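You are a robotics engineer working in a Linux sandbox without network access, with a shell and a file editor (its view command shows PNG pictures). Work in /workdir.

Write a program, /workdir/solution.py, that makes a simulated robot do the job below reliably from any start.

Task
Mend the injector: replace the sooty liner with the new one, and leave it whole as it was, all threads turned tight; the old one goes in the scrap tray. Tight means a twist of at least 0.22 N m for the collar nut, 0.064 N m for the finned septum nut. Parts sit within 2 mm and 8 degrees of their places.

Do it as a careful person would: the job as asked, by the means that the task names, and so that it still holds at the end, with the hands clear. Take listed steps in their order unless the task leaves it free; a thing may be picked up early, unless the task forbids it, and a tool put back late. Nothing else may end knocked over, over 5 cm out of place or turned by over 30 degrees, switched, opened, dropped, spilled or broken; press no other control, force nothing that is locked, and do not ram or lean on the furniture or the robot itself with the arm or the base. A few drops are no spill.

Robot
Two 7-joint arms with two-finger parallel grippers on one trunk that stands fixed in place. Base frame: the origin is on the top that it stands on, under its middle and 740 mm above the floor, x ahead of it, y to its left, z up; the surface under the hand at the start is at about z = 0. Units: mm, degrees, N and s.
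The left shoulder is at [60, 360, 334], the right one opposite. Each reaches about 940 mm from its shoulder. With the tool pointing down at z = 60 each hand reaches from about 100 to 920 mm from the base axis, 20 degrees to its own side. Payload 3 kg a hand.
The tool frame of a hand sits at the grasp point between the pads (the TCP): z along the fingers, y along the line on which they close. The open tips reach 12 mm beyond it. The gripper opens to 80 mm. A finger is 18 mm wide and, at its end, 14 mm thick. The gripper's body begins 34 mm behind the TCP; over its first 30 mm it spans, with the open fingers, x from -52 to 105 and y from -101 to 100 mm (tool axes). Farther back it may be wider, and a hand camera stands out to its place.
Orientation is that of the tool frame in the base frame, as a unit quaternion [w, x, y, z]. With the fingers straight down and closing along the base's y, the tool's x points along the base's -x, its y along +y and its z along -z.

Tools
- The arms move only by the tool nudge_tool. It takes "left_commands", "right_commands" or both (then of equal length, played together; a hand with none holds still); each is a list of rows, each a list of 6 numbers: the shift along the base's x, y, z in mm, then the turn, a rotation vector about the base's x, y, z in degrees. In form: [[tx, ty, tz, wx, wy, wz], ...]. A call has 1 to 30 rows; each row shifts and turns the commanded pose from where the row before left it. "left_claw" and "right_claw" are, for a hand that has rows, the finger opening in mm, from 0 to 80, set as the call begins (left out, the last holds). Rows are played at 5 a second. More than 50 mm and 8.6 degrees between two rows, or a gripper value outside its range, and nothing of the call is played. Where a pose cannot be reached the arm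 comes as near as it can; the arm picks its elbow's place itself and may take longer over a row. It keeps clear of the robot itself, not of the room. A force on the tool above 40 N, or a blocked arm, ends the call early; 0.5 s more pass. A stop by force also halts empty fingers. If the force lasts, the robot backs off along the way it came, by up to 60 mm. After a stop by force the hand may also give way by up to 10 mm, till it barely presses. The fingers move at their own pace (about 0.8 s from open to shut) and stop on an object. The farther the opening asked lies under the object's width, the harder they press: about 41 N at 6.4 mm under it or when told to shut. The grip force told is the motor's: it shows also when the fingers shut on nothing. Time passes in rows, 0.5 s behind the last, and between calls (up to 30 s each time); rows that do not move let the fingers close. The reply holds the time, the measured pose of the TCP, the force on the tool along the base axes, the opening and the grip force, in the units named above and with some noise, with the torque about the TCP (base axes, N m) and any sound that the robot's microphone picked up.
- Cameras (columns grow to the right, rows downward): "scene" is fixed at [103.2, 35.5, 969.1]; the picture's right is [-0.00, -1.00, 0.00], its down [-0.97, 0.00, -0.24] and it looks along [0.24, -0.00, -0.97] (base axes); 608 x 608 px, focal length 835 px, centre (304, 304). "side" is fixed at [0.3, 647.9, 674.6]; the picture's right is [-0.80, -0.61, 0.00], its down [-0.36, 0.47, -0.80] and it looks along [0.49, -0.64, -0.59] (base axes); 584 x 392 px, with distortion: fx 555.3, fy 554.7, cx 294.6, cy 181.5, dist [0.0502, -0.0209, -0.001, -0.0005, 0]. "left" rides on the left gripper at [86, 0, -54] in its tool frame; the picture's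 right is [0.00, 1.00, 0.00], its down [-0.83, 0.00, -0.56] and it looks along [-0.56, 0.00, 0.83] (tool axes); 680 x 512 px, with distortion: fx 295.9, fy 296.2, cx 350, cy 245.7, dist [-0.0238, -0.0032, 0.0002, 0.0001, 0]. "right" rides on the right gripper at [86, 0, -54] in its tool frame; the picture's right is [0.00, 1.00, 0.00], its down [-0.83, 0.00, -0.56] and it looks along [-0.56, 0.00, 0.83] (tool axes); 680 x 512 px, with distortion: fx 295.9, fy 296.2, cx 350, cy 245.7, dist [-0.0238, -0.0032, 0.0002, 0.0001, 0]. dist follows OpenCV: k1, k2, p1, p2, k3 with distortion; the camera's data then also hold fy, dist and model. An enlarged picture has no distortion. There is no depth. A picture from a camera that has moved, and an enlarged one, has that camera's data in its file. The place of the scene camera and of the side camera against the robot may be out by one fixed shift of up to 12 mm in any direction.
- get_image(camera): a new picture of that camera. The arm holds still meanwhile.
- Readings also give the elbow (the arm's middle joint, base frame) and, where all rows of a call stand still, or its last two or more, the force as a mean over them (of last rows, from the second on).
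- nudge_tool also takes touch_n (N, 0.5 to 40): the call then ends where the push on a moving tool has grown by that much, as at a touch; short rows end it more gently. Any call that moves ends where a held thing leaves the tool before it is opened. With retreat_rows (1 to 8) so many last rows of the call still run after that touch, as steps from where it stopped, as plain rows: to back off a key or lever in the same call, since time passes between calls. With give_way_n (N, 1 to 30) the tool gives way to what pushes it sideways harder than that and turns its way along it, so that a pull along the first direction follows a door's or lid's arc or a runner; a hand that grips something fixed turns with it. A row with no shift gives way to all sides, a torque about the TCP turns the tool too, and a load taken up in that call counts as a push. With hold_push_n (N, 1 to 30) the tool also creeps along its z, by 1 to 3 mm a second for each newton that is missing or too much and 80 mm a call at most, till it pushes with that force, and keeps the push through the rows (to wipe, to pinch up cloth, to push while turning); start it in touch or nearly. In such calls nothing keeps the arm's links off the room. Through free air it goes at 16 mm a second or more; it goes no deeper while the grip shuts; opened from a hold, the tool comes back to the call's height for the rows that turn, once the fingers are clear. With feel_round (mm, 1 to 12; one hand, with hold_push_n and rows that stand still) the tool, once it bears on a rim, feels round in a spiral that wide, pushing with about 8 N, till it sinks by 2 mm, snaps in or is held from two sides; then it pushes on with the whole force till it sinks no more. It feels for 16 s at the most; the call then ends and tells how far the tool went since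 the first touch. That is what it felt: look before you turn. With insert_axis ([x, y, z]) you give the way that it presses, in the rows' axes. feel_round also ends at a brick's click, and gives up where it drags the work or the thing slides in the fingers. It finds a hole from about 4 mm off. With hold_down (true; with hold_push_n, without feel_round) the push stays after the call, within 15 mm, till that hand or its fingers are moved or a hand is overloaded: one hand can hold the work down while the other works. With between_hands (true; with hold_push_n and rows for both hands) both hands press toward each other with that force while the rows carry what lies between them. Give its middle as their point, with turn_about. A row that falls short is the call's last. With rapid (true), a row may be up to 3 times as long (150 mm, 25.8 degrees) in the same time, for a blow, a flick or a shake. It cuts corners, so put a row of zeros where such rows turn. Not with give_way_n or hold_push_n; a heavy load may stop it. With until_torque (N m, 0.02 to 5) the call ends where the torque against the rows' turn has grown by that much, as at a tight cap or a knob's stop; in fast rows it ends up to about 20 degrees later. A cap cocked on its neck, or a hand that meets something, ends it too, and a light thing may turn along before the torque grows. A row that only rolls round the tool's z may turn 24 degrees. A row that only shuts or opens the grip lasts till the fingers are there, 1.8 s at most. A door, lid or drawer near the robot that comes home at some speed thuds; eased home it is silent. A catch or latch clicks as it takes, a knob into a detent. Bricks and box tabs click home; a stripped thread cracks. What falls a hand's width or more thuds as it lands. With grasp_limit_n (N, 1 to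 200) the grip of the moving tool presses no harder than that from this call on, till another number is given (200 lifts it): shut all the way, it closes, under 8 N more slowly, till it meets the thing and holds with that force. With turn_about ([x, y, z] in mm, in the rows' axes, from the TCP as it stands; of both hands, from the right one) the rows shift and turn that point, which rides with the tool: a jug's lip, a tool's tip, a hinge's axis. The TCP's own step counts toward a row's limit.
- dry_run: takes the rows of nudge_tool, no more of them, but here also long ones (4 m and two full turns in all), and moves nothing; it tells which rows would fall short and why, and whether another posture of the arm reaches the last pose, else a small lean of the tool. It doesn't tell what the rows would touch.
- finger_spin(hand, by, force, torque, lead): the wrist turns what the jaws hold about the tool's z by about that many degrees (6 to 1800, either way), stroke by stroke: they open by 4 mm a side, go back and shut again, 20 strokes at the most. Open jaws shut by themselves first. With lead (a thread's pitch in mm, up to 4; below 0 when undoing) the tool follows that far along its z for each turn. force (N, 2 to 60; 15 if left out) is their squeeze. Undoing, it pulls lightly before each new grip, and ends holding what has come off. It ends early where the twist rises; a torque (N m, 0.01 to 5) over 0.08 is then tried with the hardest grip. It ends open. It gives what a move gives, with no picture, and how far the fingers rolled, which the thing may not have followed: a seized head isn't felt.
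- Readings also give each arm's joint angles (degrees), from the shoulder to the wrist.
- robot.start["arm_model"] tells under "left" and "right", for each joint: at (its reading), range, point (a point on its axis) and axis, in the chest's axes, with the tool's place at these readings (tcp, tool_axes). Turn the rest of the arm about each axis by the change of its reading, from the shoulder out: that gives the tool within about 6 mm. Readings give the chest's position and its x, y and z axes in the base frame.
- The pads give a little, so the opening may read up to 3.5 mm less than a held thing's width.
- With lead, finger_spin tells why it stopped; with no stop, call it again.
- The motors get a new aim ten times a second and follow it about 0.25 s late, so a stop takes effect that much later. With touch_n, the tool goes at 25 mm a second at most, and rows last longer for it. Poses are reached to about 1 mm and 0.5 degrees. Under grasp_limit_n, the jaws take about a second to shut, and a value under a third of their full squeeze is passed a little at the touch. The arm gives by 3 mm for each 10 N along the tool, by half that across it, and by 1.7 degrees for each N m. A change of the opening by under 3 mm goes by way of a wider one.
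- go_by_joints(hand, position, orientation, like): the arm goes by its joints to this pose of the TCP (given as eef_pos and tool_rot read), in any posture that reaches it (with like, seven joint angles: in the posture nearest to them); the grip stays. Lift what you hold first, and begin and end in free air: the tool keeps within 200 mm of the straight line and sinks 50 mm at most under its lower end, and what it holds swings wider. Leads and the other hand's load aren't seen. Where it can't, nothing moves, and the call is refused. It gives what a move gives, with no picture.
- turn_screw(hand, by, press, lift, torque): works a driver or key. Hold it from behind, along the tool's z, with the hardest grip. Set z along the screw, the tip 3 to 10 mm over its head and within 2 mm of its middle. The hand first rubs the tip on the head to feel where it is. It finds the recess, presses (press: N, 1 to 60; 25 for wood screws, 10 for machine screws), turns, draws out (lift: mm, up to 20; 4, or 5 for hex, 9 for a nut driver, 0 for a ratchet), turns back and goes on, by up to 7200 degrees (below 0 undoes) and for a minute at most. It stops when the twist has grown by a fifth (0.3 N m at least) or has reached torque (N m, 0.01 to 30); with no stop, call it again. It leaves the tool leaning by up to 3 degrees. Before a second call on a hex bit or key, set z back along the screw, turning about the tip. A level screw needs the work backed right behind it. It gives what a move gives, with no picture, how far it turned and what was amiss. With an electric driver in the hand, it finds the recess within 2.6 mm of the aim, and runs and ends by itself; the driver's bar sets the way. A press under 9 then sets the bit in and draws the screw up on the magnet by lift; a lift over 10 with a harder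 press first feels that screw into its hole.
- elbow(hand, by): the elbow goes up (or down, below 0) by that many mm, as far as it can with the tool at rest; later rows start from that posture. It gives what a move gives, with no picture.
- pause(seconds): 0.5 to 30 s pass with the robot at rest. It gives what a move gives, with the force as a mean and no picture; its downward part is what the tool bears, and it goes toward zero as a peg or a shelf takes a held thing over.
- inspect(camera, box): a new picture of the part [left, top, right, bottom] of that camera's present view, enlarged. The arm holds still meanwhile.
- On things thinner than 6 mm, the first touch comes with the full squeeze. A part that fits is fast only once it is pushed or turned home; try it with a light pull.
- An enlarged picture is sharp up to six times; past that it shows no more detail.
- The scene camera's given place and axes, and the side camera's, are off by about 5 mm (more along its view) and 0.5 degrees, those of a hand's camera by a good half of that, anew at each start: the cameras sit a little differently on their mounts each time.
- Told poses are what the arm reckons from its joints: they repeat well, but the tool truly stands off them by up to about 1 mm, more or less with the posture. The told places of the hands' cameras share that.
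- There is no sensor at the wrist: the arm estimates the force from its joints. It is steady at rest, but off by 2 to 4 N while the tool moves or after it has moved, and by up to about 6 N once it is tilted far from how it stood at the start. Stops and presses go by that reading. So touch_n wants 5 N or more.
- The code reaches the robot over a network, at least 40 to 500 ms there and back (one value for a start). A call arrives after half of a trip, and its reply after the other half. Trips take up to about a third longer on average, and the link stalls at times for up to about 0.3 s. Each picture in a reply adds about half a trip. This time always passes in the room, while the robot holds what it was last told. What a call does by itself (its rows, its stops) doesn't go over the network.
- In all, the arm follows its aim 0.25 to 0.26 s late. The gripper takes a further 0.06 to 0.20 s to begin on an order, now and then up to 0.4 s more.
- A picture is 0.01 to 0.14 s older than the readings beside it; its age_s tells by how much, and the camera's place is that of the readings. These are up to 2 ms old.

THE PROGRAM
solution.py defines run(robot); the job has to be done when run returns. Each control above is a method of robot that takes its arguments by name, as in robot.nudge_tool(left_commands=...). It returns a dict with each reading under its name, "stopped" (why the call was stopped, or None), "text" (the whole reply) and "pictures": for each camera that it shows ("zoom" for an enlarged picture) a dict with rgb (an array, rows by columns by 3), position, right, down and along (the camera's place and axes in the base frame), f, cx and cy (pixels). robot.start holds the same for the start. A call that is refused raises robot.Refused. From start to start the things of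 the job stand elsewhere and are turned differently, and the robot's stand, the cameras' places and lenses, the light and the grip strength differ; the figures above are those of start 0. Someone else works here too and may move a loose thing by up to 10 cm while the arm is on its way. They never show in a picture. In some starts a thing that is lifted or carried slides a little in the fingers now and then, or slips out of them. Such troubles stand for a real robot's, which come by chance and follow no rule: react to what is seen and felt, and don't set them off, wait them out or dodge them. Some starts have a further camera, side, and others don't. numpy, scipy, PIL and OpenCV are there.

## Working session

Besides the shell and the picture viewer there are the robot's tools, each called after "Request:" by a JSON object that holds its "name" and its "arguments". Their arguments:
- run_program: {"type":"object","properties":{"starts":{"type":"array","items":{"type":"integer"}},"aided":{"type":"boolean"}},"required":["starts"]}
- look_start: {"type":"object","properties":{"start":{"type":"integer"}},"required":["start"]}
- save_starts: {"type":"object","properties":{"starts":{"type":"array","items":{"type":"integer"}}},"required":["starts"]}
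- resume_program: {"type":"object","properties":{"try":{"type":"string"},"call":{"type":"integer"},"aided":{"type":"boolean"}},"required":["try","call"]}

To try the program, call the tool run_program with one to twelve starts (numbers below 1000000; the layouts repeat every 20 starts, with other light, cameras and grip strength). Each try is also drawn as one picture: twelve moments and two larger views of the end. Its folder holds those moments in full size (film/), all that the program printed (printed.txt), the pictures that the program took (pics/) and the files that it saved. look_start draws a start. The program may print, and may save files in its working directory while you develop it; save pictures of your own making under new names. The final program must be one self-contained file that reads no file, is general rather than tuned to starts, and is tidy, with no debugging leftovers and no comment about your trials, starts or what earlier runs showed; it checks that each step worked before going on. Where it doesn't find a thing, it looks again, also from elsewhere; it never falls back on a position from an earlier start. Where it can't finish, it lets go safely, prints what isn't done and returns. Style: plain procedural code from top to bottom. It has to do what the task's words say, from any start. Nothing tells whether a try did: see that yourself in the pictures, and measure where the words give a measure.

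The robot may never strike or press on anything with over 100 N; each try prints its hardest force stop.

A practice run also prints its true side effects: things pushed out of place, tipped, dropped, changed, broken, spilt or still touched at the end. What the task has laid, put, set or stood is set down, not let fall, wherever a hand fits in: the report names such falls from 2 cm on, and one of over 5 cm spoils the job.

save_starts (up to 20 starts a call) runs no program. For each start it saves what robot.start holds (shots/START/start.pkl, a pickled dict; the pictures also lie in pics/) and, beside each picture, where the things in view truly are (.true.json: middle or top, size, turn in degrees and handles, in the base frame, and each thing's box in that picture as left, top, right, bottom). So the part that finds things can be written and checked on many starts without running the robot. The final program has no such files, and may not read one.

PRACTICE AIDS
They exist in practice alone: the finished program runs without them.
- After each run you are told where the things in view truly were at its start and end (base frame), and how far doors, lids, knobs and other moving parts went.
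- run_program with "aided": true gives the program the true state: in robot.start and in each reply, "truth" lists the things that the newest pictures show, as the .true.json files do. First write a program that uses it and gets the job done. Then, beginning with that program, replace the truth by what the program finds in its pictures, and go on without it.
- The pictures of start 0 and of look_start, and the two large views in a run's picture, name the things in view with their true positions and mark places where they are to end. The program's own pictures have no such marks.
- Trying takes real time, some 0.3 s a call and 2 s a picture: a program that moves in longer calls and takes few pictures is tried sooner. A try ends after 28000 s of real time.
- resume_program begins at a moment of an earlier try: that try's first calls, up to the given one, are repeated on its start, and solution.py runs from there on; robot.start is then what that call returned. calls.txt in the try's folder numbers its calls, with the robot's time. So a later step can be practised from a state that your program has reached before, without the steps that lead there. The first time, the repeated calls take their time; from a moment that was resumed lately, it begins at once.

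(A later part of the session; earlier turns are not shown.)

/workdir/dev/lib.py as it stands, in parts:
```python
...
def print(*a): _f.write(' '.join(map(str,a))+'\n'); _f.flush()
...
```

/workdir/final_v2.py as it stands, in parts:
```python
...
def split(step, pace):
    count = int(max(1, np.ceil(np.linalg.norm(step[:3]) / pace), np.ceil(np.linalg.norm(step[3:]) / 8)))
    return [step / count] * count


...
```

Request:
{"name": "run_program", "arguments": {"starts": [1012,1013,1014,1015,1016,1017,1018,1019,1020,1021,1022,1023]}}

```text
start 1012: the program ran to its end; ended at 360 s after 244 calls; force stops 0; side effects: none; picture: runs/060_start1012/film.png
truly, at the start (base frame, mm): injector base middle [341.0, -44.0, 42.0], turned -97.0 degrees; liner middle [301.0, 110.0, 47.0], turned -89.0 degrees; collar nut middle [341.0, -44.0, 83.0], turned -97.0 degrees; finned septum nut middle [341.0, -44.0, 123.0], turned -97.0 degrees; heat guard middle [341.0, -44.0, 77.0], turned -97.0 degrees; scrap tray top [305.0, -269.0, 4.0], turned -81.0 degrees; injector leaflet middle [570.0, -113.0, 133.0], turned -93.0 degrees; purple glove carton middle [580.0, -435.0, 35.0], turned -96.0 degrees; green wipes box middle [580.0, 335.0, 40.0], turned -82.0 degrees; new liner stand middle [293.0, 109.0, 21.0], turned -89.0 degrees
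truly, at the end (base frame, mm): injector base middle [341.0, -44.0, 42.0], turned -97.0 degrees; liner middle [340.0, -44.0, 61.0], turned -105.0 degrees; collar nut middle [341.0, -44.0, 83.0], turned -93.0 degrees; finned septum nut middle [340.0, -44.0, 123.0], turned -98.0 degrees; heat guard middle [341.0, -44.0, 77.0], turned -97.0 degrees; sooty liner middle [305.0, -269.0, 8.0], turned -1.0 degrees; scrap tray top [305.0, -272.0, 4.0], turned -81.0 degrees; purple glove carton middle [580.0, -435.0, 35.0], turned -96.0 degrees; green wipes box middle [580.0, 335.0, 40.0], turned -82.0 degrees
The injector is mended.

start 1013: the program ran to its end; ended at 387 s after 268 calls; force stops 0; side effects: none; picture: runs/060_start1013/film.png
truly, at the start (base frame, mm): injector base middle [206.0, -20.0, 42.0], turned -105.0 degrees; liner middle [248.0, 140.0, 47.0], turned -90.0 degrees; finned septum nut middle [206.0, -20.0, 123.0], turned -105.0 degrees; heat guard middle [206.0, -20.0, 77.0], turned -105.0 degrees; scrap tray top [248.0, -274.0, 4.0], turned -104.0 degrees; injector leaflet middle [493.0, -63.0, 133.0], turned -88.0 degrees; purple glove carton middle [530.0, -435.0, 35.0], turned -96.0 degrees; green wipes box middle [530.0, 335.0, 40.0], turned -82.0 degrees
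truly, at the end (base frame, mm): injector base middle [205.0, -21.0, 42.0], turned -106.0 degrees; liner middle [205.0, -21.0, 61.0], turned -134.0 degrees; collar nut middle [205.0, -21.0, 83.0], turned -114.0 degrees; finned septum nut middle [205.0, -21.0, 123.0], turned -107.0 degrees; heat guard middle [205.0, -21.0, 77.0], turned -113.0 degrees; sooty liner middle [246.0, -274.0, 8.0], turned -179.0 degrees; scrap tray top [248.0, -276.0, 4.0], turned -104.0 degrees; centrifuge stop key middle [402.0, 754.0, 166.0], slid to -0.0 (shut 0.0, open 2.0); purple glove carton middle [530.0, -435.0, 35.0], turned -96.0 degrees; green wipes box middle [530.0, 335.0, 40.0], turned -82.0 degrees
truly, parts that move: centrifuge stop key slides from 0 (shut) to 2 (open) mm: -0 at the start, -0 to -0 on the way, -0 at the end
The injector is mended.

start 1014: the program ran to its end; ended at 377 s after 246 calls; force stops 0; side effects: none; picture: runs/060_start1014/film.png
truly, at the start (base frame, mm): injector base middle [244.0, 79.0, 42.0], turned -144.0 degrees; liner middle [298.0, 240.0, 47.0], turned -90.0 degrees; collar nut middle [244.0, 79.0, 83.0], turned -144.0 degrees; finned septum nut middle [244.0, 79.0, 123.0], turned -144.0 degrees; heat guard middle [244.0, 79.0, 77.0], turned -144.0 degrees; scrap tray top [304.0, -191.0, 4.0], turned -82.0 degrees; injector leaflet middle [542.0, 1.0, 133.0], turned -86.0 degrees; green wipes box middle [580.0, 435.0, 40.0], turned -82.0 degrees; purple glove carton middle [580.0, -335.0, 35.0], turned -96.0 degrees; new liner stand middle [290.0, 240.0, 21.0], turned -90.0 degrees; scrap tray middle [304.0, -191.0, 11.0], turned -82.0 degrees
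truly, at the end (base frame, mm): injector base middle [243.0, 79.0, 42.0], turned -144.0 degrees; collar nut middle [243.0, 79.0, 83.0], turned -131.0 degrees; finned septum nut middle [242.0, 79.0, 123.0], turned -144.0 degrees; heat guard middle [243.0, 79.0, 77.0], turned -143.0 degrees; sooty liner middle [303.0, -186.0, 8.0], turned -168.0 degrees; scrap tray top [304.0, -193.0, 4.0], turned -82.0 degrees; green wipes box middle [580.0, 435.0, 40.0], turned -82.0 degrees; purple glove carton middle [580.0, -335.0, 35.0], turned -96.0 degrees
truly, parts that move: white mailer right inner wall turns from 90 (shut) to 0 (open) degrees: 0 at the start, 0 to 0 on the way, 0 at the end
The injector is mended.

start 1015: the program ran to its end; ended at 356 s after 244 calls; force stops 0; side effects: none; picture: runs/060_start1015/film.png
truly, at the start (base frame, mm): injector base middle [323.0, -70.0, 42.0], turned -99.0 degrees; liner middle [288.0, 123.0, 47.0], turned -79.0 degrees; injector head middle [323.0, -70.0, 102.0], turned -99.0 degrees; collar nut middle [323.0, -70.0, 83.0], turned -99.0 degrees; finned septum nut middle [323.0, -70.0, 123.0], turned -99.0 degrees; heat guard middle [323.0, -70.0, 77.0], turned -99.0 degrees; scrap tray top [291.0, -289.0, 4.0], turned -73.0 degrees; injector leaflet middle [560.0, -93.0, 133.0], turned -94.0 degrees; green wipes box middle [580.0, 335.0, 40.0], turned -82.0 degrees; scrap tray middle [291.0, -289.0, 11.0], turned -73.0 degrees; purple glove carton middle [580.0, -435.0, 35.0], turned -96.0 degrees; new liner stand middle [281.0, 121.0, 21.0], turned -79.0 degrees
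truly, at the end (base frame, mm): injector base middle [323.0, -70.0, 42.0], turned -99.0 degrees; liner middle [323.0, -70.0, 61.0], turned -96.0 degrees; collar nut middle [323.0, -70.0, 83.0], turned -97.0 degrees; finned septum nut middle [324.0, -69.0, 123.0], turned -99.0 degrees; heat guard middle [323.0, -70.0, 77.0], turned -99.0 degrees; sooty liner middle [292.0, -291.0, 8.0], turned -6.0 degrees; scrap tray top [291.0, -291.0, 4.0], turned -73.0 degrees; centrifuge stop key middle [452.0, 754.0, 166.0], slid to -0.0 (shut 0.0, open 2.0); centrifuge start key middle [452.0, 794.0, 166.0], slid to -0.0 (shut 0.0, open 2.0); purple glove carton middle [580.0, -435.0, 35.0], turned -96.0 degrees; green wipes box middle [580.0, 335.0, 40.0], turned -82.0 degrees
truly, parts that move: centrifuge stop key slides from 0 (shut) to 2 (open) mm: -0 at the start, -0 to -0 on the way, -0 at the end; centrifuge start key slides from 0 (shut) to 2 (open) mm: -0 at the start, -0 to -0 on the way, -0 at the end
The injector is mended.

start 1016: the program ran to its end; ended at 402 s after 256 calls; force stops 0; side effects: none; picture: runs/060_start1016/film.png
truly, at the start (base frame, mm): injector base middle [181.0, 70.0, 42.0], turned -95.0 degrees; liner middle [147.0, 222.0, 47.0], turned -103.0 degrees; collar nut middle [181.0, 70.0, 83.0], turned -95.0 degrees; finned septum nut middle [181.0, 70.0, 123.0], turned -95.0 degrees; heat guard middle [181.0, 70.0, 77.0], turned -95.0 degrees; scrap tray top [127.0, -110.0, 4.0], turned -88.0 degrees; green wipes box middle [430.0, 435.0, 40.0], turned -82.0 degrees; injector leaflet middle [405.0, 26.0, 133.0], turned -94.0 degrees; purple glove carton middle [430.0, -335.0, 35.0], turned -96.0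 degrees
truly, at the end (base frame, mm): injector base middle [180.0, 69.0, 42.0], turned -96.0 degrees; liner middle [180.0, 70.0, 61.0], turned -112.0 degrees; collar nut middle [180.0, 69.0, 83.0], turned -97.0 degrees; finned septum nut middle [180.0, 70.0, 123.0], turned -97.0 degrees; heat guard middle [180.0, 69.0, 77.0], turned -95.0 degrees; sooty liner middle [127.0, -108.0, 8.0], turned -167.0 degrees; scrap tray top [127.0, -112.0, 4.0], turned -88.0 degrees; green wipes box middle [430.0, 435.0, 40.0], turned -82.0 degrees; purple glove carton middle [430.0, -335.0, 35.0], turned -96.0 degrees
The injector is mended.

start 1017: the program ran to its end; ended at 375 s after 244 calls; force stops 0; side effects: none; picture: runs/060_start1017/film.png
truly, at the start (base frame, mm): injector base middle [330.0, 76.0, 42.0], turned -133.0 degrees; liner middle [299.0, 273.0, 47.0], turned -79.0 degrees; collar nut middle [330.0, 76.0, 83.0], turned -133.0 degrees; finned septum nut middle [330.0, 76.0, 123.0], turned -133.0 degrees; heat guard middle [330.0, 76.0, 77.0], turned -133.0 degrees; scrap tray top [297.0, -117.0, 4.0], turned -100.0 degrees; injector leaflet middle [563.0, 153.0, 133.0], turned -93.0 degrees; green wipes box middle [580.0, 485.0, 40.0], turned -82.0 degrees; new liner stand middle [291.0, 271.0, 21.0], turned -79.0 degrees; purple glove carton middle [580.0, -285.0, 35.0], turned -96.0 degrees; scrap tray middle [297.0, -117.0, 11.0], turned -100.0 degrees
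truly, at the end (base frame, mm): injector base middle [330.0, 76.0, 42.0], turned -133.0 degrees; liner middle [329.0, 76.0, 61.0], turned -91.0 degrees; collar nut middle [330.0, 76.0, 83.0], turned -111.0 degrees; finned septum nut middle [329.0, 76.0, 123.0], turned -134.0 degrees; heat guard middle [330.0, 76.0, 77.0], turned -133.0 degrees; sooty liner middle [302.0, -116.0, 8.0], turned -15.0 degrees; scrap tray top [296.0, -119.0, 4.0], turned -100.0 degrees; green wipes box middle [580.0, 485.0, 40.0], turned -82.0 degrees; purple glove carton middle [580.0, -285.0, 35.0], turned -96.0 degrees
The injector is mended.

start 1018: the program ran to its end; ended at 422 s after 244 calls; force stops 0; side effects: none; picture: runs/060_start1018/film.png
truly, at the start (base frame, mm): injector base middle [208.0, 62.0, 42.0], turned -47.0 degrees; liner middle [340.0, 229.0, 47.0], turned -91.0 degrees; collar nut middle [208.0, 62.0, 83.0], turned -47.0 degrees; finned septum nut middle [208.0, 62.0, 123.0], turned -47.0 degrees; heat guard middle [208.0, 62.0, 77.0], turned -47.0 degrees; scrap tray top [356.0, -148.0, 4.0], turned -71.0 degrees; green wipes box middle [630.0, 435.0, 40.0], turned -82.0 degrees; injector leaflet middle [624.0, -6.0, 133.0], turned -90.0 degrees; purple glove carton middle [630.0, -335.0, 35.0], turned -96.0 degrees; new liner stand middle [332.0, 230.0, 21.0], turned -91.0 degrees; scrap tray middle [356.0, -148.0, 11.0], turned -71.0 degrees
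truly, at the end (base frame, mm): injector base middle [208.0, 61.0, 42.0], turned -48.0 degrees; liner middle [208.0, 61.0, 61.0], turned -84.0 degrees; collar nut middle [208.0, 61.0, 83.0], turned -43.0 degrees; finned septum nut middle [207.0, 62.0, 123.0], turned -48.0 degrees; heat guard middle [208.0, 61.0, 77.0], turned -47.0 degrees; sooty liner middle [353.0, -146.0, 8.0], turned 17.0 degrees; scrap tray top [357.0, -150.0, 4.0], turned -70.0 degrees; purple glove carton middle [630.0, -335.0, 35.0], turned -96.0 degrees; green wipes box middle [630.0, 435.0, 40.0], turned -82.0 degrees
The injector is mended.

start 1019: the program ran to its end; ended at 488 s after 262 calls; force stops 0; side effects: none; picture: runs/060_start1019/film.png
truly, at the start (base frame, mm): injector base middle [380.0, 42.0, 42.0], turned -94.0 degrees; liner middle [331.0, 214.0, 47.0], turned -89.0 degrees; injector head middle [380.0, 42.0, 102.0], turned -94.0 degrees; collar nut middle [380.0, 42.0, 83.0], turned -94.0 degrees; finned septum nut middle [380.0, 42.0, 123.0], turned -94.0 degrees; heat guard middle [380.0, 42.0, 77.0], turned -94.0 degrees; scrap tray top [305.0, -124.0, 4.0], turned -109.0 degrees; injector leaflet middle [600.0, 63.0, 133.0], turned -84.0 degrees; purple glove carton middle [630.0, -335.0, 35.0], turned -96.0 degrees; scrap tray middle [305.0, -124.0, 11.0], turned -109.0 degrees; new liner stand middle [323.0, 214.0, 21.0], turned -89.0 degrees; green wipes box middle [630.0, 435.0, 40.0], turned -82.0 degrees
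truly, at the end (base frame, mm): injector base middle [380.0, 42.0, 42.0], turned -94.0 degrees; liner middle [380.0, 43.0, 61.0], turned -104.0 degrees; injector head middle [380.0, 43.0, 102.0], turned -95.0 degrees; collar nut middle [380.0, 42.0, 83.0], turned -89.0 degrees; finned septum nut middle [380.0, 43.0, 123.0], turned -95.0 degrees; heat guard middle [380.0, 42.0, 77.0], turned -99.0 degrees; sooty liner middle [307.0, -120.0, 8.0], turned -22.0 degrees; scrap tray top [305.0, -126.0, 4.0], turned -109.0 degrees; purple glove carton middle [630.0, -335.0, 35.0], turned -96.0 degrees; green wipes box middle [630.0, 435.0, 40.0], turned -82.0 degrees
The injector is mended.

start 1020: the program ran to its end; ended at 368 s after 244 calls; force stops 0; side effects: none; picture: runs/060_start1020/film.png
truly, at the start (base frame, mm): injector base middle [385.0, 111.0, 42.0], turned -110.0 degrees; liner middle [348.0, 290.0, 47.0], turned -90.0 degrees; injector head middle [385.0, 111.0, 102.0], turned -110.0 degrees; collar nut middle [385.0, 111.0, 83.0], turned -110.0 degrees; finned septum nut middle [385.0, 111.0, 123.0], turned -110.0 degrees; heat guard middle [385.0, 111.0, 77.0], turned -110.0 degrees; scrap tray top [327.0, -129.0, 4.0], turned -74.0 degrees; purple glove carton middle [630.0, -285.0, 35.0], turned -96.0 degrees; injector leaflet middle [601.0, 98.0, 133.0], turned -83.0 degrees; green wipes box middle [630.0, 485.0, 40.0], turned -82.0 degrees; new liner stand middle [340.0, 290.0, 21.0], turned -90.0 degrees; scrap tray middle [327.0, -129.0, 11.0], turned -74.0 degrees
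truly, at the end (base frame, mm): injector base middle [385.0, 111.0, 42.0], turned -111.0 degrees; liner middle [385.0, 112.0, 61.0], turned -100.0 degrees; injector head middle [384.0, 112.0, 102.0], turned -112.0 degrees; collar nut middle [385.0, 111.0, 83.0], turned -99.0 degrees; finned septum nut middle [384.0, 112.0, 123.0], turned -112.0 degrees; heat guard middle [385.0, 111.0, 77.0], turned -110.0 degrees; sooty liner middle [325.0, -127.0, 8.0], turned 6.0 degrees; scrap tray top [328.0, -131.0, 4.0], turned -74.0 degrees; green wipes box middle [630.0, 485.0, 40.0], turned -82.0 degrees
The injector is mended.

start 1021: the program ran to its end; ended at 392 s after 244 calls; force stops 0; side effects: none; picture: runs/060_start1021/film.png
truly, at the start (base frame, mm): injector base middle [240.0, 44.0, 42.0], turned -70.0 degrees; liner middle [331.0, 220.0, 47.0], turned -88.0 degrees; collar nut middle [240.0, 44.0, 83.0], turned -70.0 degrees; finned septum nut middle [240.0, 44.0, 123.0], turned -70.0 degrees; heat guard middle [240.0, 44.0, 77.0], turned -70.0 degrees; scrap tray top [322.0, -175.0, 4.0], turned -122.0 degrees; injector leaflet middle [593.0, 50.0, 133.0], turned -101.0 degrees; purple glove carton middle [630.0, -335.0, 35.0], turned -96.0 degrees; scrap tray middle [322.0, -175.0, 11.0], turned -122.0 degrees; green wipes box middle [630.0, 435.0, 40.0], turned -82.0 degrees
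truly, at the end (base frame, mm): injector base middle [240.0, 44.0, 42.0], turned -70.0 degrees; liner middle [240.0, 44.0, 61.0], turned -88.0 degrees; collar nut middle [240.0, 44.0, 83.0], turned -53.0 degrees; finned septum nut middle [240.0, 44.0, 123.0], turned -72.0 degrees; heat guard middle [240.0, 44.0, 77.0], turned -70.0 degrees; sooty liner middle [323.0, -175.0, 8.0], turned -33.0 degrees; scrap tray top [321.0, -177.0, 4.0], turned -122.0 degrees; purple glove carton middle [630.0, -335.0, 35.0], turned -96.0 degrees; green wipes box middle [630.0, 435.0, 40.0], turned -82.0 degrees
The injector is mended.

start 1022: the program ran to its end; ended at 357 s after 244 calls; force stops 0; side effects: none; picture: runs/060_start1022/film.png
truly, at the start (base frame, mm): injector base middle [276.0, 74.0, 42.0], turned -116.0 degrees; liner middle [294.0, 261.0, 47.0], turned -77.0 degrees; collar nut middle [276.0, 74.0, 83.0], turned -116.0 degrees; finned septum nut middle [276.0, 74.0, 123.0], turned -116.0 degrees; heat guard middle [276.0, 74.0, 77.0], turned -116.0 degrees; scrap tray top [266.0, -115.0, 4.0], turned -101.0 degrees; injector leaflet middle [571.0, 119.0, 133.0], turned -88.0 degrees; green wipes box middle [580.0, 485.0, 40.0], turned -82.0 degrees; purple glove carton middle [580.0, -285.0, 35.0], turned -96.0 degrees; new liner stand middle [286.0, 259.0, 21.0], turned -77.0 degrees
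truly, at the end (base frame, mm): injector base middle [275.0, 74.0, 42.0], turned -116.0 degrees; liner middle [276.0, 74.0, 61.0], turned -84.0 degrees; collar nut middle [275.0, 74.0, 83.0], turned -108.0 degrees; finned septum nut middle [276.0, 74.0, 123.0], turned -118.0 degrees; heat guard middle [275.0, 74.0, 77.0], turned -116.0 degrees; sooty liner middle [266.0, -113.0, 8.0], turned -13.0 degrees; scrap tray top [266.0, -118.0, 4.0], turned -101.0 degrees; green wipes box middle [580.0, 485.0, 40.0], turned -82.0 degrees; purple glove carton middle [580.0, -285.0, 35.0], turned -96.0 degrees
The injector is mended.

start 1023: the program ran to its end; ended at 399 s after 244 calls; force stops 0; side effects: none; picture: runs/060_start1023/film.png
truly, at the start (base frame, mm): injector base middle [334.0, 61.0, 42.0], turned -94.0 degrees; liner middle [229.0, 225.0, 47.0], turned -90.0 degrees; collar nut middle [334.0, 61.0, 83.0], turned -94.0 degrees; finned septum nut middle [334.0, 61.0, 123.0], turned -94.0 degrees; heat guard middle [334.0, 61.0, 77.0], turned -94.0 degrees; scrap tray top [239.0, -138.0, 4.0], turned -121.0 degrees; injector leaflet middle [520.0, 3.0, 133.0], turned -86.0 degrees; purple glove carton middle [530.0, -335.0, 35.0], turned -96.0 degrees; green wipes box middle [530.0, 435.0, 40.0], turned -82.0 degrees
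truly, at the end (base frame, mm): injector base middle [334.0, 60.0, 42.0], turned -94.0 degrees; liner middle [334.0, 60.0, 61.0], turned -109.0 degrees; collar nut middle [334.0, 60.0, 83.0], turned -82.0 degrees; finned septum nut middle [333.0, 60.0, 123.0], turned -95.0 degrees; heat guard middle [334.0, 60.0, 77.0], turned -94.0 degrees; sooty liner middle [241.0, -135.0, 8.0], turned -34.0 degrees; scrap tray top [237.0, -140.0, 4.0], turned -121.0 degrees; green wipes box middle [530.0, 435.0, 40.0], turned -82.0 degrees; purple glove carton middle [530.0, -335.0, 35.0], turned -96.0 degrees
The injector is mended.
```

```bash
cd /workdir; ls dev; for s in 1012 1013 1016 1019; do echo "== $s"; awk '{printf "%s", ($4=="inspect"?"["$1"]":($4=="dry_run"?"d":($4=="finger_spin"?"S":($4=="nudge_tool"?".":$4))))}' runs/060_start$s/calls.txt; echo; done; cat dev/rm.py; ls runs | grep "^049\|^050"
```

```text
b.sh
cal.py
e1.py
e2.py
e3.py
e4.py
e5.py
e6.py
e7.py
e8.py
lg.sh
lib.py
mk.sh
off.py
ov.sh
pic.py
r.py
replay_cal.py
replay_open.py
rm.py
s1.py
s2.py
sheet.py
sum.sh
t1.py
t10.py
t11.py
t12.py
t13.py
t14.py
t15.py
t16.py
t2.py
t3.py
t4.py
t5.py
t6.py
t7.py
t8.py
t9.py
trace.py
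ty.py
vz.py
x1.py
x10.py
x11.py
x2.py
x3.py
x4.py
x5.py
x6.py
x7.py
x8.py
x9.py
== 1012
[1].....[7][8].[10].[12].[14].[16].[18].[20]...[24][25]d[27]...............[43][44].....................................[82][83]d................[101][102].......[110]d......[118]..d.[123][124]........[133][134][135]........[144][145].[147].[149]d.......[158][159]........[168][169]...............................S......S.......[216].[218]d.......[227][228]........[237][238][239].....
== 1013
[1].....[7][8].[10].[12].[14].[16].[18].[20]...[24][25]d[27]........[36][37]d[39]...............[55][56].....................................[94][95]d................[113][114]........[123][124].......[132]d......[140]..d.[145][146]........[155][156].[158][159]........[168][169].[171].[173]d.......[182][183]........[192][193]...............................S......S.......[240].[242]d.......[251][252]........[261][262][263].....
== 1016
[1].....[7][8].[10].[12].[14].[16].[18].[20]...[24][25]d[27]...............[43][44].....................................[82][83]d................[101][102].......[110]d......[118]..ddddddddddddd.[135][136]........[145][146][147]........[156][157].[159].[161]d.......[170][171]........[180][181]...............................S......S.......[228].[230]d.......[239][240]........[249][250][251].....
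== 1019
[1].....[7][8].[10].[12].[14].[16].[18].[20]...[24][25]d[27]...............[43][44].....................................[82][83]d................[101][102].......[110]d......[118]..d.[123][124]........[133][134][135]........[144][145].[147].[149]d.......[158][159]........[168][169]...............................S......S.......[216].[218]d.........[229][230][231]..[234].[236]d.......[245][246]........[255][256][257].....
#!/usr/bin/env python3
# rm.py STEP RUN:CALL ... : one traced program that can resume any of several runs (state chosen by the hand's place)
import sys,pickle,base64,zlib,glob,re
step=sys.argv[1]; S={}
for a in sys.argv[2:]:
    if ':' not in a: continue
    run,n=a.split(':'); n=int(n)
    p=[m for m in re.finditer(r'#(\d+) t=\S+ r .*?-> p=(\[.*?\])',open(f'/workdir/runs/{run}/log.txt').read()) if int(m[1])<=n][-1][2]
    S[tuple(eval(p))]=(n,base64.b64encode(zlib.compress(pickle.load(open(f'/workdir/runs/{run}/states.pkl','rb'))[n])))
src=''.join(open(f).read() for f in sorted(glob.glob('/workdir/src/*.py')))+''.join('\n'+open(f).read() for f in sys.argv[2:] if ':' not in f)
src+=f'''
import pickle,base64,zlib
_SS={S!r}
def begin(robot):
    r=robot.start if 'right_eef_pos' in robot.start else robot.pause(seconds=0.5)
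    n,b=_SS[min(_SS,key=lambda p:np.linalg.norm(np.array(p)-r['right_eef_pos']))]; _N[0]=n
    state.clear(); state.update(pickle.loads(zlib.decompress(base64.b64decode(b))))
    for k in ('bare','white'): state[k]=np.unpackbits(state[k])[:181*181].reshape(181,181).astype(bool)
    state.update(robot=robot,reading=r); state.setdefault('failed grips',[]); state.setdefault('out of reach',[])
_job=job
def job():
    step={step!r}
    if step.startswith('['): return [(str(i),f) for i,f in enumerate(eval(step))]
    J=_job(); return J[[f for _,f in J].index(globals()[step]):]
'''+open('/workdir/dev/trace.py').read()
open('/workdir/solution.py','w').write(src); compile(src,'s','exec'); print(list(S))
049_start621
050_start709
```

```bash
cd /workdir; sed -n '26,40p;112,134p' runs/060_start1013/calls.txt | tr '\n' ';'; echo; sed -n '216,237p' runs/060_start1019/calls.txt | tr '\n' ';'; echo; sed -n '101,111p' runs/060_start1012/calls.txt | tr '\n' ';'; echo; ls runs/060_start1013/pics | grep png | tr '\n' ' '; echo; ls runs/060_start1019/pics | grep png | tr '\n' ' '; echo;  ls runs/060_start1014/pics | grep png | tr '\n' ' '; ls runs/060_start1013; cat dev/x7.py; head -40 runs/049_start621/log.txt | cut -c1-220
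```

```text
26 24.1 s dry_run;27 24.1 s inspect;28 25.4 s nudge_tool;29 29.4 s nudge_tool;30 30.4 s nudge_tool;31 31.1 s nudge_tool;32 33.2 s nudge_tool;33 35.7 s nudge_tool;34 37.2 s nudge_tool;35 38.0 s nudge_tool;36 38.0 s inspect;37 38.2 s inspect;38 38.5 s dry_run;39 38.6 s inspect;40 39.9 s nudge_tool;112 158.4 s nudge_tool;113 158.4 s inspect;114 158.7 s inspect;115 159.9 s nudge_tool;116 163.1 s nudge_tool;117 163.8 s nudge_tool;118 164.6 s nudge_tool;119 167.0 s nudge_tool;120 168.8 s nudge_tool;121 169.8 s nudge_tool;122 170.5 s nudge_tool;123 170.6 s inspect;124 170.8 s inspect;125 172.1 s nudge_tool;126 175.2 s nudge_tool;127 176.0 s nudge_tool;128 176.7 s nudge_tool;129 179.2 s nudge_tool;130 181.1 s nudge_tool;131 183.3 s nudge_tool;132 183.3 s inspect;133 183.6 s dry_run;134 185.5 s nudge_tool;
216 412.6 s inspect;217 414.0 s nudge_tool;218 414.5 s inspect;219 415.2 s dry_run;220 416.8 s nudge_tool;221 420.5 s nudge_tool;222 421.6 s nudge_tool;223 422.8 s nudge_tool;224 426.4 s nudge_tool;225 428.1 s nudge_tool;226 429.4 s nudge_tool;227 431.1 s nudge_tool;228 433.1 s nudge_tool;229 433.6 s inspect;230 434.3 s inspect;231 434.9 s inspect;232 436.8 s nudge_tool;233 437.9 s nudge_tool;234 438.4 s inspect;235 439.9 s nudge_tool;236 440.3 s inspect;237 441.0 s dry_run;
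101 140.6 s inspect;102 140.9 s inspect;103 142.2 s nudge_tool;104 145.4 s nudge_tool;105 146.1 s nudge_tool;106 146.9 s nudge_tool;107 149.6 s nudge_tool;108 151.6 s nudge_tool;109 153.8 s nudge_tool;110 153.8 s inspect;111 154.1 s dry_run;
000_left.png 000_right.png 000_scene.png 000_side.png 001_zoom.png 009_zoom.png 010_zoom.png 012_zoom.png 014_zoom.png 017_zoom.png 019_zoom.png 021_zoom.png 023_zoom.png 028_zoom.png 029_zoom.png 031_zoom.png 042_zoom.png 043_zoom.png 045_zoom.png 065_zoom.png 066_zoom.png 115_zoom.png 116_zoom.png 137_zoom.png 138_zoom.png 148_zoom.png 149_zoom.png 159_zoom.png 168_zoom.png 173_zoom.png 174_zoom.png 184_zoom.png 185_zoom.png 187_zoom.png 188_zoom.png 198_zoom.png 199_zoom.png 201_zoom.png 203_zoom.png 213_zoom.png 214_zoom.png 224_zoom.png 225_zoom.png 277_zoom.png 279_zoom.png 289_zoom.png 290_zoom.png 299_zoom.png 300_zoom.png 301_zoom.png 
000_left.png 000_right.png 000_scene.png 000_side.png 001_zoom.png 009_zoom.png 010_zoom.png 012_zoom.png 015_zoom.png 017_zoom.png 020_zoom.png 022_zoom.png 024_zoom.png 029_zoom.png 030_zoom.png 033_zoom.png 054_zoom.png 055_zoom.png 104_zoom.png 105_zoom.png 126_zoom.png 127_zoom.png 137_zoom.png 146_zoom.png 152_zoom.png 153_zoom.png 163_zoom.png 164_zoom.png 165_zoom.png 175_zoom.png 176_zoom.png 178_zoom.png 180_zoom.png 190_zoom.png 191_zoom.png 201_zoom.png 202_zoom.png 255_zoom.png 257_zoom.png 269_zoom.png 270_zoom.png 271_zoom.png 274_zoom.png 276_zoom.png 286_zoom.png 287_zoom.png 297_zoom.png 298_zoom.png 299_zoom.png 
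000_left.png 000_right.png 000_scene.png 000_side.png 001_zoom.png 008_zoom.png 009_zoom.png 012_zoom.png 014_zoom.png 017_zoom.png 019_zoom.png 021_zoom.png 023_zoom.png 028_zoom.png 029_zoom.png 031_zoom.png 051_zoom.png 052_zoom.png 101_zoom.png 102_zoom.png 123_zoom.png 124_zoom.png 134_zoom.png 143_zoom.png 149_zoom.png 150_zoom.png 160_zoom.png 161_zoom.png 163_zoom.png 164_zoom.png 174_zoom.png 175_zoom.png 177_zoom.png 180_zoom.png 190_zoom.png 191_zoom.png 201_zoom.png 202_zoom.png 255_zoom.png 257_zoom.png 267_zoom.png 268_zoom.png 277_zoom.png 278_zoom.png 279_zoom.png calls.txt
film
film.png
pics
printed.txt
solution.py

def yaws(tag):
    r=state['robot'].get_image(camera='right')
    T={t['name']:t for t in r['truth']}
    b=T['injector base']['yaw']
    print(tag,'base',b,'rel',[round(wrap(T[n]['yaw']-b)) for n in('injector head','collar nut','finned septum nut') if n in T])
def st(a,f):
    grip(f); g=reading('gripper_force'); roll(a); release(44); roll(-a); yaws('%d %.1fN'%(a,g))
def x7():
    yaws('start'); y=heading()
    for f in (12,15,18,21,24): st(15,f)
    st(20,30)
    for f in (8,8,8,12,16,20,24,30,30,40): st(-25,f)
    st(45,40)
    for tq in (0.15,0.22,0.28):
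        r=call('finger_spin',hand='right',by=70,force=26,torque=tq,lead=1.3); release(44); roll(wrap(y-heading()))
        yaws('spin %.2f %s'%(tq,(r['stopped'] or '')[:50]))
#206 t=302.0 r [0.0, 0.0, 0.0, 25.0] -> p=[239.5, 43.8, 99.1] y=86.0 j=[31, 12, 32, 148, -17, 22, -7] F=[-0.8, -2.3, 1.9] Tz=0.04 o=41.6 g=0.0  
#207 t=303.7 r [0.0, 0.0, 0.0, 0.0]{'grasp_limit_n': 14, 'claw': 0} -> p=[239.7, 43.8, 99.1] y=86.1 j=[31, 12, 32, 148, -17, 22, -7] F=[-0.3, -2.0, 1.3] Tz=0.1 o=32.6 g=11.3  
#208 t=304.6 r [0.0, 0.0, 0.0, -25.0] -> p=[239.6, 43.8, 98.8] y=60.8 j=[35, 11, 28, 148, -16, 22, 17] F=[-1.1, -2.2, 1.0] Tz=-0.06 o=33.0 g=12.3  
#209 t=305.6 r [0.0, 0.0, 0.0, 0.0]{'claw': 44} -> p=[239.7, 43.8, 98.7] y=60.7 j=[35, 11, 28, 148, -16, 22, 17] F=[-1.4, -2.2, -0.1] Tz=-0.03 o=44.2 g=0.1  
#210 t=306.6 r [0.0, 0.0, 0.0, 25.0] -> p=[239.8, 43.8, 99.2] y=86.2 j=[31, 12, 32, 148, -18, 22, -7] F=[0.2, -1.1, 2.5] Tz=0.11 o=44.2 g=0.1  
#211 t=308.4 r [0.0, 0.0, 0.0, 0.0]{'grasp_limit_n': 18, 'claw': 0} -> p=[239.7, 43.8, 99.2] y=86.0 j=[31, 12, 32, 148, -18, 22, -7] F=[0.1, -2.8, 3.1] Tz=0.15 o=32.6 g=18.9  
#212 t=309.9 r [0.0, 0.0, 0.0, -25.0] -> p=[239.7, 43.8, 98.9] y=60.9 j=[35, 11, 28, 148, -15, 22, 16] F=[-0.7, -0.3, 1.9] Tz=-0.09 o=33.0 g=16.9  
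#213 t=311.3 r [0.0, 0.0, 0.0, 0.0]{'claw': 44} -> p=[239.7, 43.8, 98.9] y=60.9 j=[35, 11, 28, 148, -15, 22, 16] F=[-0.7, -0.7, 2.2] Tz=-0.06 o=43.8 g=0.1  
#214 t=312.3 r [0.0, 0.0, 0.0, 25.0] -> p=[239.6, 43.9, 99.1] y=86.4 j=[31, 12, 32, 148, -17, 22, -8] F=[-1.1, -1.2, 1.5] Tz=0.06 o=43.8 g=0.1  
#215 t=313.8 r [0.0, 0.0, 0.0, 0.0]{'grasp_limit_n': 22, 'claw': 0} -> p=[239.8, 43.9, 99.0] y=86.2 j=[31, 12, 32, 148, -17, 22, -8] F=[-0.4, -1.8, 2.0] Tz=0.08 o=32.6 g=22.3  
#216 t=316.0 r [0.0, 0.0, 0.0, -25.0] -> p=[239.6, 43.8, 98.8] y=60.8 j=[36, 11, 28, 148, -16, 22, 17] F=[-0.1, -0.4, 1.6] Tz=-0.22 o=32.6 g=19.4  
#217 t=317.7 r [0.0, 0.0, 0.0, 0.0]{'claw': 44} -> p=[239.7, 43.9, 99.9] y=60.8 j=[36, 11, 28, 148, -15, 22, 17] F=[-0.9, 0.1, 1.4] Tz=-0.09 o=43.8 g=0.1  
#218 t=318.6 r [0.0, 0.0, 0.0, 25.0] -> p=[239.8, 44.0, 99.6] y=86.3 j=[31, 12, 32, 148, -17, 22, -8] F=[0.8, -0.9, 0.9] Tz=-0.23 o=43.8 g=0.1  
#219 t=319.9 r [0.0, 0.0, 0.0, 0.0]{'grasp_limit_n': 26, 'claw': 0} -> p=[239.9, 44.0, 99.5] y=86.2 j=[31, 12, 32, 148, -17, 22, -8] F=[0.2, -0.7, 1.1] Tz=-0.06 o=32.6 g=25.1  
#220 t=321.4 r [0.0, 0.0, 0.0, -25.0] -> p=[239.8, 43.8, 99.3] y=60.9 j=[35, 11, 28, 148, -15, 22, 16] F=[-2.4, -1.8, 0.8] Tz=-0.09 o=32.6 g=20.5  
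#221 t=322.8 r [0.0, 0.0, 0.0, 0.0]{'claw': 44} -> p=[239.8, 43.8, 99.2] y=60.9 j=[35, 11, 28, 148, -15, 22, 16] F=[-1.6, -2.2, 0.5] Tz=-0.02 o=43.8 g=0.1  
#222 t=323.8 r [0.0, 0.0, 0.0, 25.0] -> p=[239.8, 44.0, 99.4] y=86.4 j=[31, 12, 32, 148, -17, 22, -8] F=[-0.4, -1.0, 1.7] Tz=-0.03 o=43.8 g=0.1  
#223 t=325.1 r [0.0, 0.0, 0.0, 0.0]{'grasp_limit_n': 30, 'claw': 0} -> p=[239.8, 44.0, 99.3] y=86.1 j=[31, 12, 32, 148, -17, 22, -8] F=[-0.7, -1.2, 1.3] Tz=0.19 o=32.6 g=30.1  
#224 t=326.1 r [0.0, 0.0, 0.0, -25.0] -> p=[239.8, 44.0, 99.1] y=60.7 j=[36, 11, 28, 148, -15, 22, 17] F=[-1.7, 0.2, 0.5] Tz=0.03 o=32.6 g=31.1  
#225 t=327.1 r [0.0, 0.0, 0.0, 0.0]{'claw': 44} -> p=[239.9, 44.0, 99.0] y=60.7 j=[36, 11, 28, 148, -15, 22, 17] F=[-1.2, -1.2, 0.9] Tz=-0.05 o=43.8 g=0.1  
#226 t=328.1 r [0.0, 0.0, 0.0, 25.0] -> p=[239.6, 44.2, 99.2] y=86.1 j=[31, 12, 32, 148, -18, 22, -7] F=[-0.7, -2.0, 1.0] Tz=-0.18 o=43.8 g=0.1  
#227 t=329.3 r [0.0, 0.0, 0.0, 0.0]{'grasp_limit_n': 30, 'claw': 0} -> p=[239.7, 44.2, 99.1] y=85.9 j=[31, 12, 32, 148, -18, 22, -7] F=[0.3, -1.4, 1.3] Tz=-0.13 o=32.6 g=29.5  
#228 t=330.3 r [0.0, 0.0, 0.0, -25.0] -> p=[239.5, 43.3, 98.9] y=60.8 j=[36, 11, 28, 148, -15, 22, 16] F=[-2.6, -2.9, 1.2] Tz=-0.1 o=33.0 g=31.8  
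#229 t=331.2 r [0.0, 0.0, 0.0, 0.0]{'claw': 44} -> p=[239.7, 43.9, 99.1] y=60.7 j=[36, 11, 28, 148, -15, 22, 16] F=[-2.6, -1.0, 1.1] Tz=-0.06 o=43.8 g=0.0  
#230 t=332.2 r [0.0, 0.0, 0.0, 25.0] -> p=[240.1, 44.0, 99.4] y=86.2 j=[31, 12, 32, 148, -17, 22, -7] F=[-0.6, -1.4, 1.7] Tz=0.0 o=43.8 g=0.1  
#231 t=334.0 r [0.0, 0.0, 0.0, 0.0]{'grasp_limit_n': 40, 'claw': 0} -> p=[239.7, 43.9, 99.3] y=85.9 j=[31, 12, 32, 148, -17, 22, -7] F=[-2.7, -1.5, 3.1] Tz=0.03 o=32.3 g=37.8  
#232 t=334.9 r [0.0, 0.0, 0.0, -25.0] -> p=[239.9, 44.0, 99.1] y=61.1 j=[36, 11, 28, 148, -15, 22, 16] F=[-1.1, -0.7, 0.9] Tz=0.03 o=33.0 g=37.8  
#233 t=335.9 r [0.0, 0.0, 0.0, 0.0]{'claw': 44} -> p=[239.9, 44.0, 99.0] y=60.9 j=[36, 11, 28, 148, -15, 22, 16] F=[-1.0, -0.7, 0.1] Tz=-0.08 o=44.2 g=0.0  
#234 t=336.8 r [0.0, 0.0, 0.0, 25.0] -> p=[239.6, 44.3, 99.2] y=86.4 j=[31, 12, 32, 148, -17, 22, -8] F=[0.3, -1.1, 0.9] Tz=-0.06 o=44.2 g=0.1  
#235 t=338.6 r [0.0, 0.0, 0.0, 0.0]{'grasp_limit_n': 45, 'claw': 0} -> p=[239.8, 44.3, 99.1] y=85.9 j=[32, 12, 32, 148, -17, 22, -7] F=[0.5, -0.4, 1.4] Tz=-0.15 o=32.6 g=37.9  
#236 t=339.8 r [0.0, 0.0, 0.0, 55.0] -> p=[239.3, 44.1, 99.3] y=141.2 j=[21, 13, 41, 148, -23, 23, -59] F=[-3.9, -0.6, 1.5] Tz=0.11 o=32.6 g=37.4  
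#237 t=340.9 r [0.0, 0.0, 0.0, 0.0]{'claw': 44} -> p=[240.4, 43.9, 99.6] y=141.0 j=[21, 13, 41, 148, -23, 23, -59] F=[-0.6, -1.2, 2.0] Tz=0.02 o=43.5 g=0.0  
#238 t=342.1 r [0.0, 0.0, 0.0, -55.0] -> p=[239.9, 43.7, 99.7] y=85.8 j=[31, 12, 32, 148, -17, 22, -8] F=[-0.2, -1.0, 1.2] Tz=-0.04 o=43.5 g=0.1  
#239 t=356.6 r [0, 0, 0, 0]{'hand': 'right', 'by': 70, 'force': 26, 'torque': 0.1, 'lead': 1.3} -> p=[239.6, 43.7, 99.3] y=73.6 j=[34, 11, 30, 148, -16, 22, 4] F=[-0.7, 0.0, 0.3] Tz=0.03 o=50.6 g=0.1 STOP:t the wrist ros
#240 t=357.6 r [0.0, 0.0, 0.0, 0.0]{'claw': 44} -> p=[239.6, 43.7, 99.3] y=73.6 j=[34, 11, 30, 148, -16, 22, 4] F=[0.1, -0.3, 0.5] Tz=0.0 o=43.5 g=0.1  
#241 t=358.4 r [0.0, 0.0, 0.0, 12.4] -> p=[239.4, 43.9, 99.3] y=86.3 j=[31, 12, 32, 148, -17, 22, -8] F=[0.2, -0.6, 1.3] Tz=-0.1 o=43.5 g=0.0  
#242 t=372.3 r [0, 0, 0, 0]{'hand': 'right', 'by': 70, 'force': 26, 'torque': 0.2, 'lead': 1.3} -> p=[239.7, 44.0, 98.9] y=65.3 j=[35, 11, 28, 148, -16, 22, 12] F=[-1.4, -1.6, 2.2] Tz=-0.09 o=51.5 g=0.0 STOP:t the wrist 
#243 t=373.3 r [0.0, 0.0, 0.0, 0.0]{'claw': 44} -> p=[239.7, 44.0, 98.9] y=65.3 j=[35, 11, 28, 148, -16, 22, 12] F=[-1.4, -1.6, 2.2] Tz=-0.06 o=43.5 g=0.1  
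#244 t=374.1 r [0.0, 0.0, 0.0, 20.7] -> p=[239.9, 44.1, 99.0] y=86.0 j=[32, 12, 32, 148, -17, 22, -7] F=[-1.5, -1.2, 1.1] Tz=-0.08 o=43.5 g=0.1  
#245 t=386.1 r [0, 0, 0, 0]{'hand': 'right', 'by': 70, 'force': 26, 'torque': 0.3, 'lead': 1.3} -> p=[239.7, 44.2, 98.8] y=85.5 j=[32, 12, 32, 148, -17, 22, -7] F=[-1.7, -1.0, -0.1] Tz=-0.09 o=51.2 g=0.0 STOP:t the wrist
```

```bash
cd /workdir; python3 - <<'EOF'
from PIL import Image,ImageDraw
L=[('1013','031'),('1013','042'),('1013','138'),('1013','149'),('1013','159'),('1013','168'),('1019','255'),('1019','269'),('1019','274'),('1014','175'),('1014','191'),('1014','279')]
o=Image.new('RGB',(400*4,301*3))
for i,(s,n) in enumerate(L):
    m=Image.open(f'runs/060_start{s}/pics/{n}_zoom.png').resize((400,301)); ImageDraw.Draw(m).text((4,4),s+' '+n,fill=(255,0,0)); o.paste(m,(400*(i%4),301*(i//4)))
o.save('/tmp/m.png')
EOF
cat runs/049_start621/printed.txt runs/050_start709/printed.txt; cat dev/x10.py dev/x11.py | head -70
```

```text
start base -70.0 rel [-1, 22, -1]
-25 11.3N base -70.0 rel [-1, 22, -1]
-25 18.9N base -70.0 rel [-1, 22, -1]
-25 22.3N base -70.0 rel [-1, 22, -1]
-25 25.1N base -70.0 rel [-1, 22, -1]
-25 30.1N base -70.0 rel [-1, 21, -1]
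-25 29.5N base -70.0 rel [-1, 21, -1]
-25 37.8N base -70.0 rel [-1, 18, -1]
55 37.9N base -70.0 rel [-1, 73, -1]
spin 0.15 the twist at the wrist rose to the torque asked fo base -70.0 rel [-1, 38, -1]
spin 0.22 the twist at the wrist rose to the torque asked fo base -70.0 rel [-1, 29, -1]
spin 0.28 the twist at the wrist rose to the torque asked fo base -70.0 rel [-1, 29, -1]
The injector is mended.
start base -112.0 rel [0, -4, 0]
-25 13.9N base -112.0 rel [-1, -4, -1]
-25 17.0N base -112.0 rel [-1, -4, -1]
-25 19.1N base -112.0 rel [-1, -5, -1]
-25 23.1N base -113.0 rel [0, -4, 0]
-25 30.8N base -113.0 rel [-1, -5, -1]
-25 29.9N base -113.0 rel [-1, -5, -1]
-25 34.1N base -113.0 rel [-1, -6, -1]
55 33.8N base -113.0 rel [-1, 50, -1]
spin 0.15 the twist at the wrist rose to the torque asked fo base -113.0 rel [-1, 11, -1]
spin 0.22 the twist at the wrist rose to the torque asked fo base -113.0 rel [-1, 2, -1]
spin 0.28 the twist at the wrist rose to the torque asked fo base -113.0 rel [-1, 0, -1]
The injector is mended.

import random
def x10():
    random.seed(int(state['reading']['left_eef_pos'][0]*100+position()[1]*10)+_SEED)
    axis=find_nut(); spot=choose_spot('guard'); state['grips']['guard']=(bearing(axis),state['plates']['injector'][1])
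    take(axis,104,bearing(axis),50,25); lift(random.choice([207,216]),50)
    d=random.uniform(4,42); way=angle_of(spot[0]-axis) if random.random()<0.6 else bearing(axis)
    move(axis+d*direction(way),position()[2]); release(reading('opening')+8)
    call('pause',seconds=2); print('d=%.0f way %.0f'%(d,way))
    if np.linalg.norm(position()[:2]-axis)>30: state['parked']['guard']=(position()[:2],heading())
    release(80)
_SEED=0
def job(): return [('ready',get_ready),('x',x10),('off',take_guard_off),('on',fit_guard),('clear',clear_hands)]

import random
def off(place,least=40):
    gap=MAP_STEP*ndimage.distance_transform_edt(~furniture())
    for _ in range(200):
        p=place+random.uniform(least,100)*direction(random.uniform(0,360))
        c=np.rint((p-MAP_PLACES[0,0])/MAP_STEP).astype(int)
        if gap[c[1],c[0]]>70 and np.linalg.norm(p)>190 and min(np.linalg.norm(p-s) for s in SHOULDERS.values())>240: 
            print('shift',np.round(p-place)); return p
    return place
def sh(name):
    def f():
        random.seed(int(state['reading']['left_eef_pos'][0]*100+position()[1]*10+position()[0]*1000))
        if name=='head':
            p,y=state['parked'][name]; state['parked'][name]=(off(p),y)
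        else:
            p,a=state['plates'][name]; state['plates'][name]=(off(p),a)
    return ('shift '+name,f)
_job0=job
def job():
    J=_job0()
    return J[:2]+[sh('injector')]+J[2:3]+[sh('tray')]+J[3:4]+[sh('stand')]+J[4:5]+[sh('head')]+J[5:]
```

View /tmp/m.png

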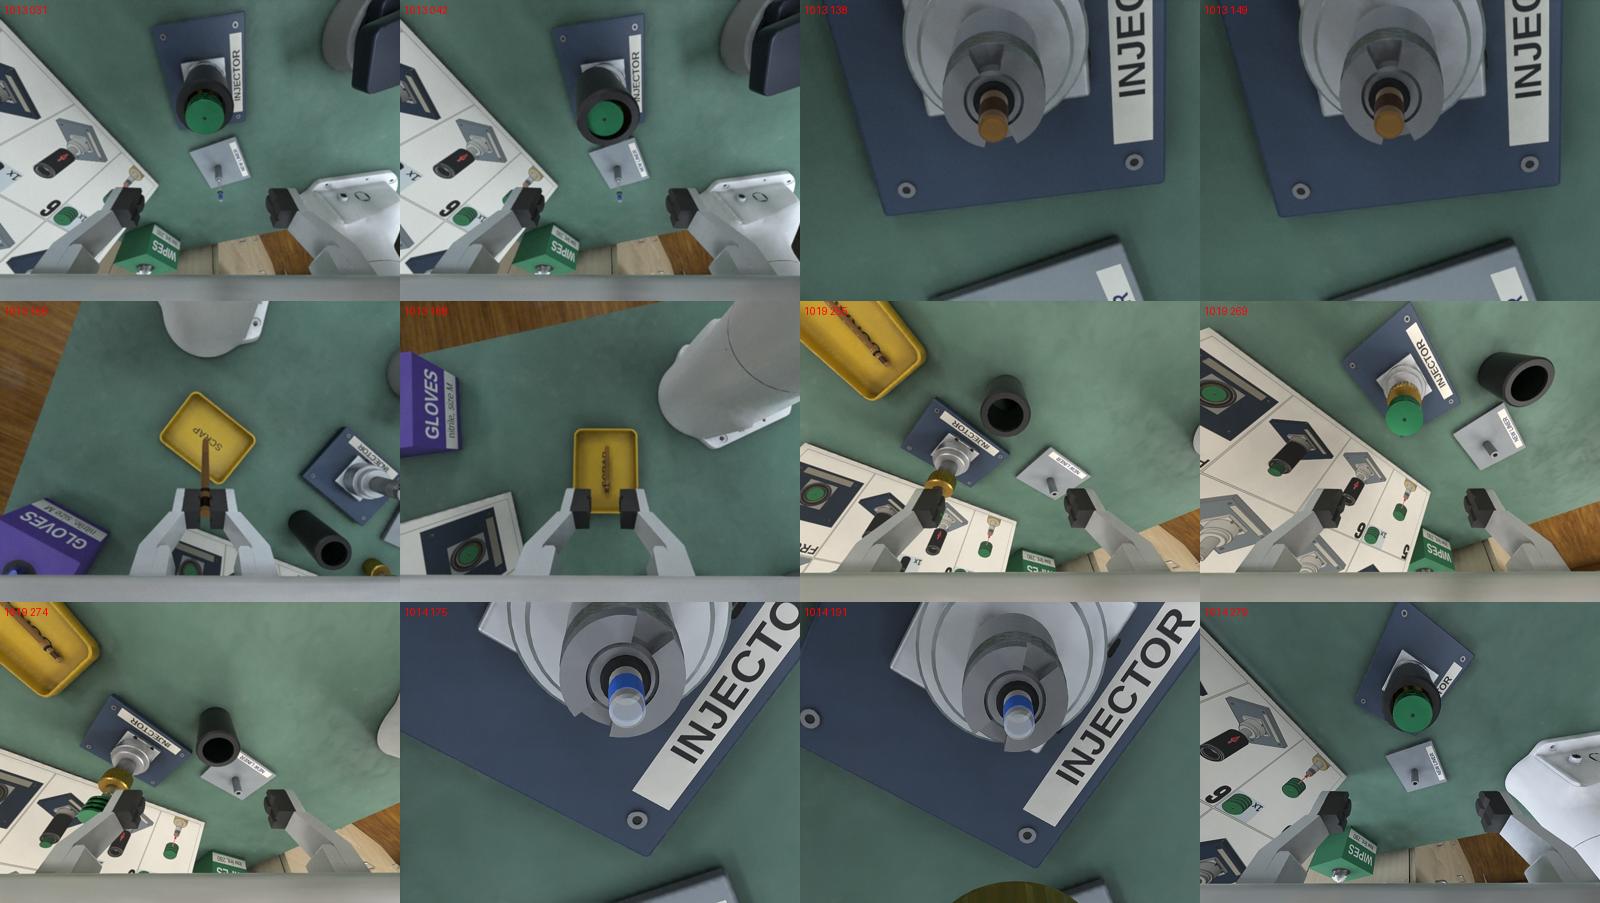

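```bash
cd /workdir; cat > solution.py <<'EOF'
def run(robot):
    r = robot.start
    print([l for l in r["text"].split("\n") if not l.startswith(("left_", "chest"))])
EOF
```

```text
(no output)
```

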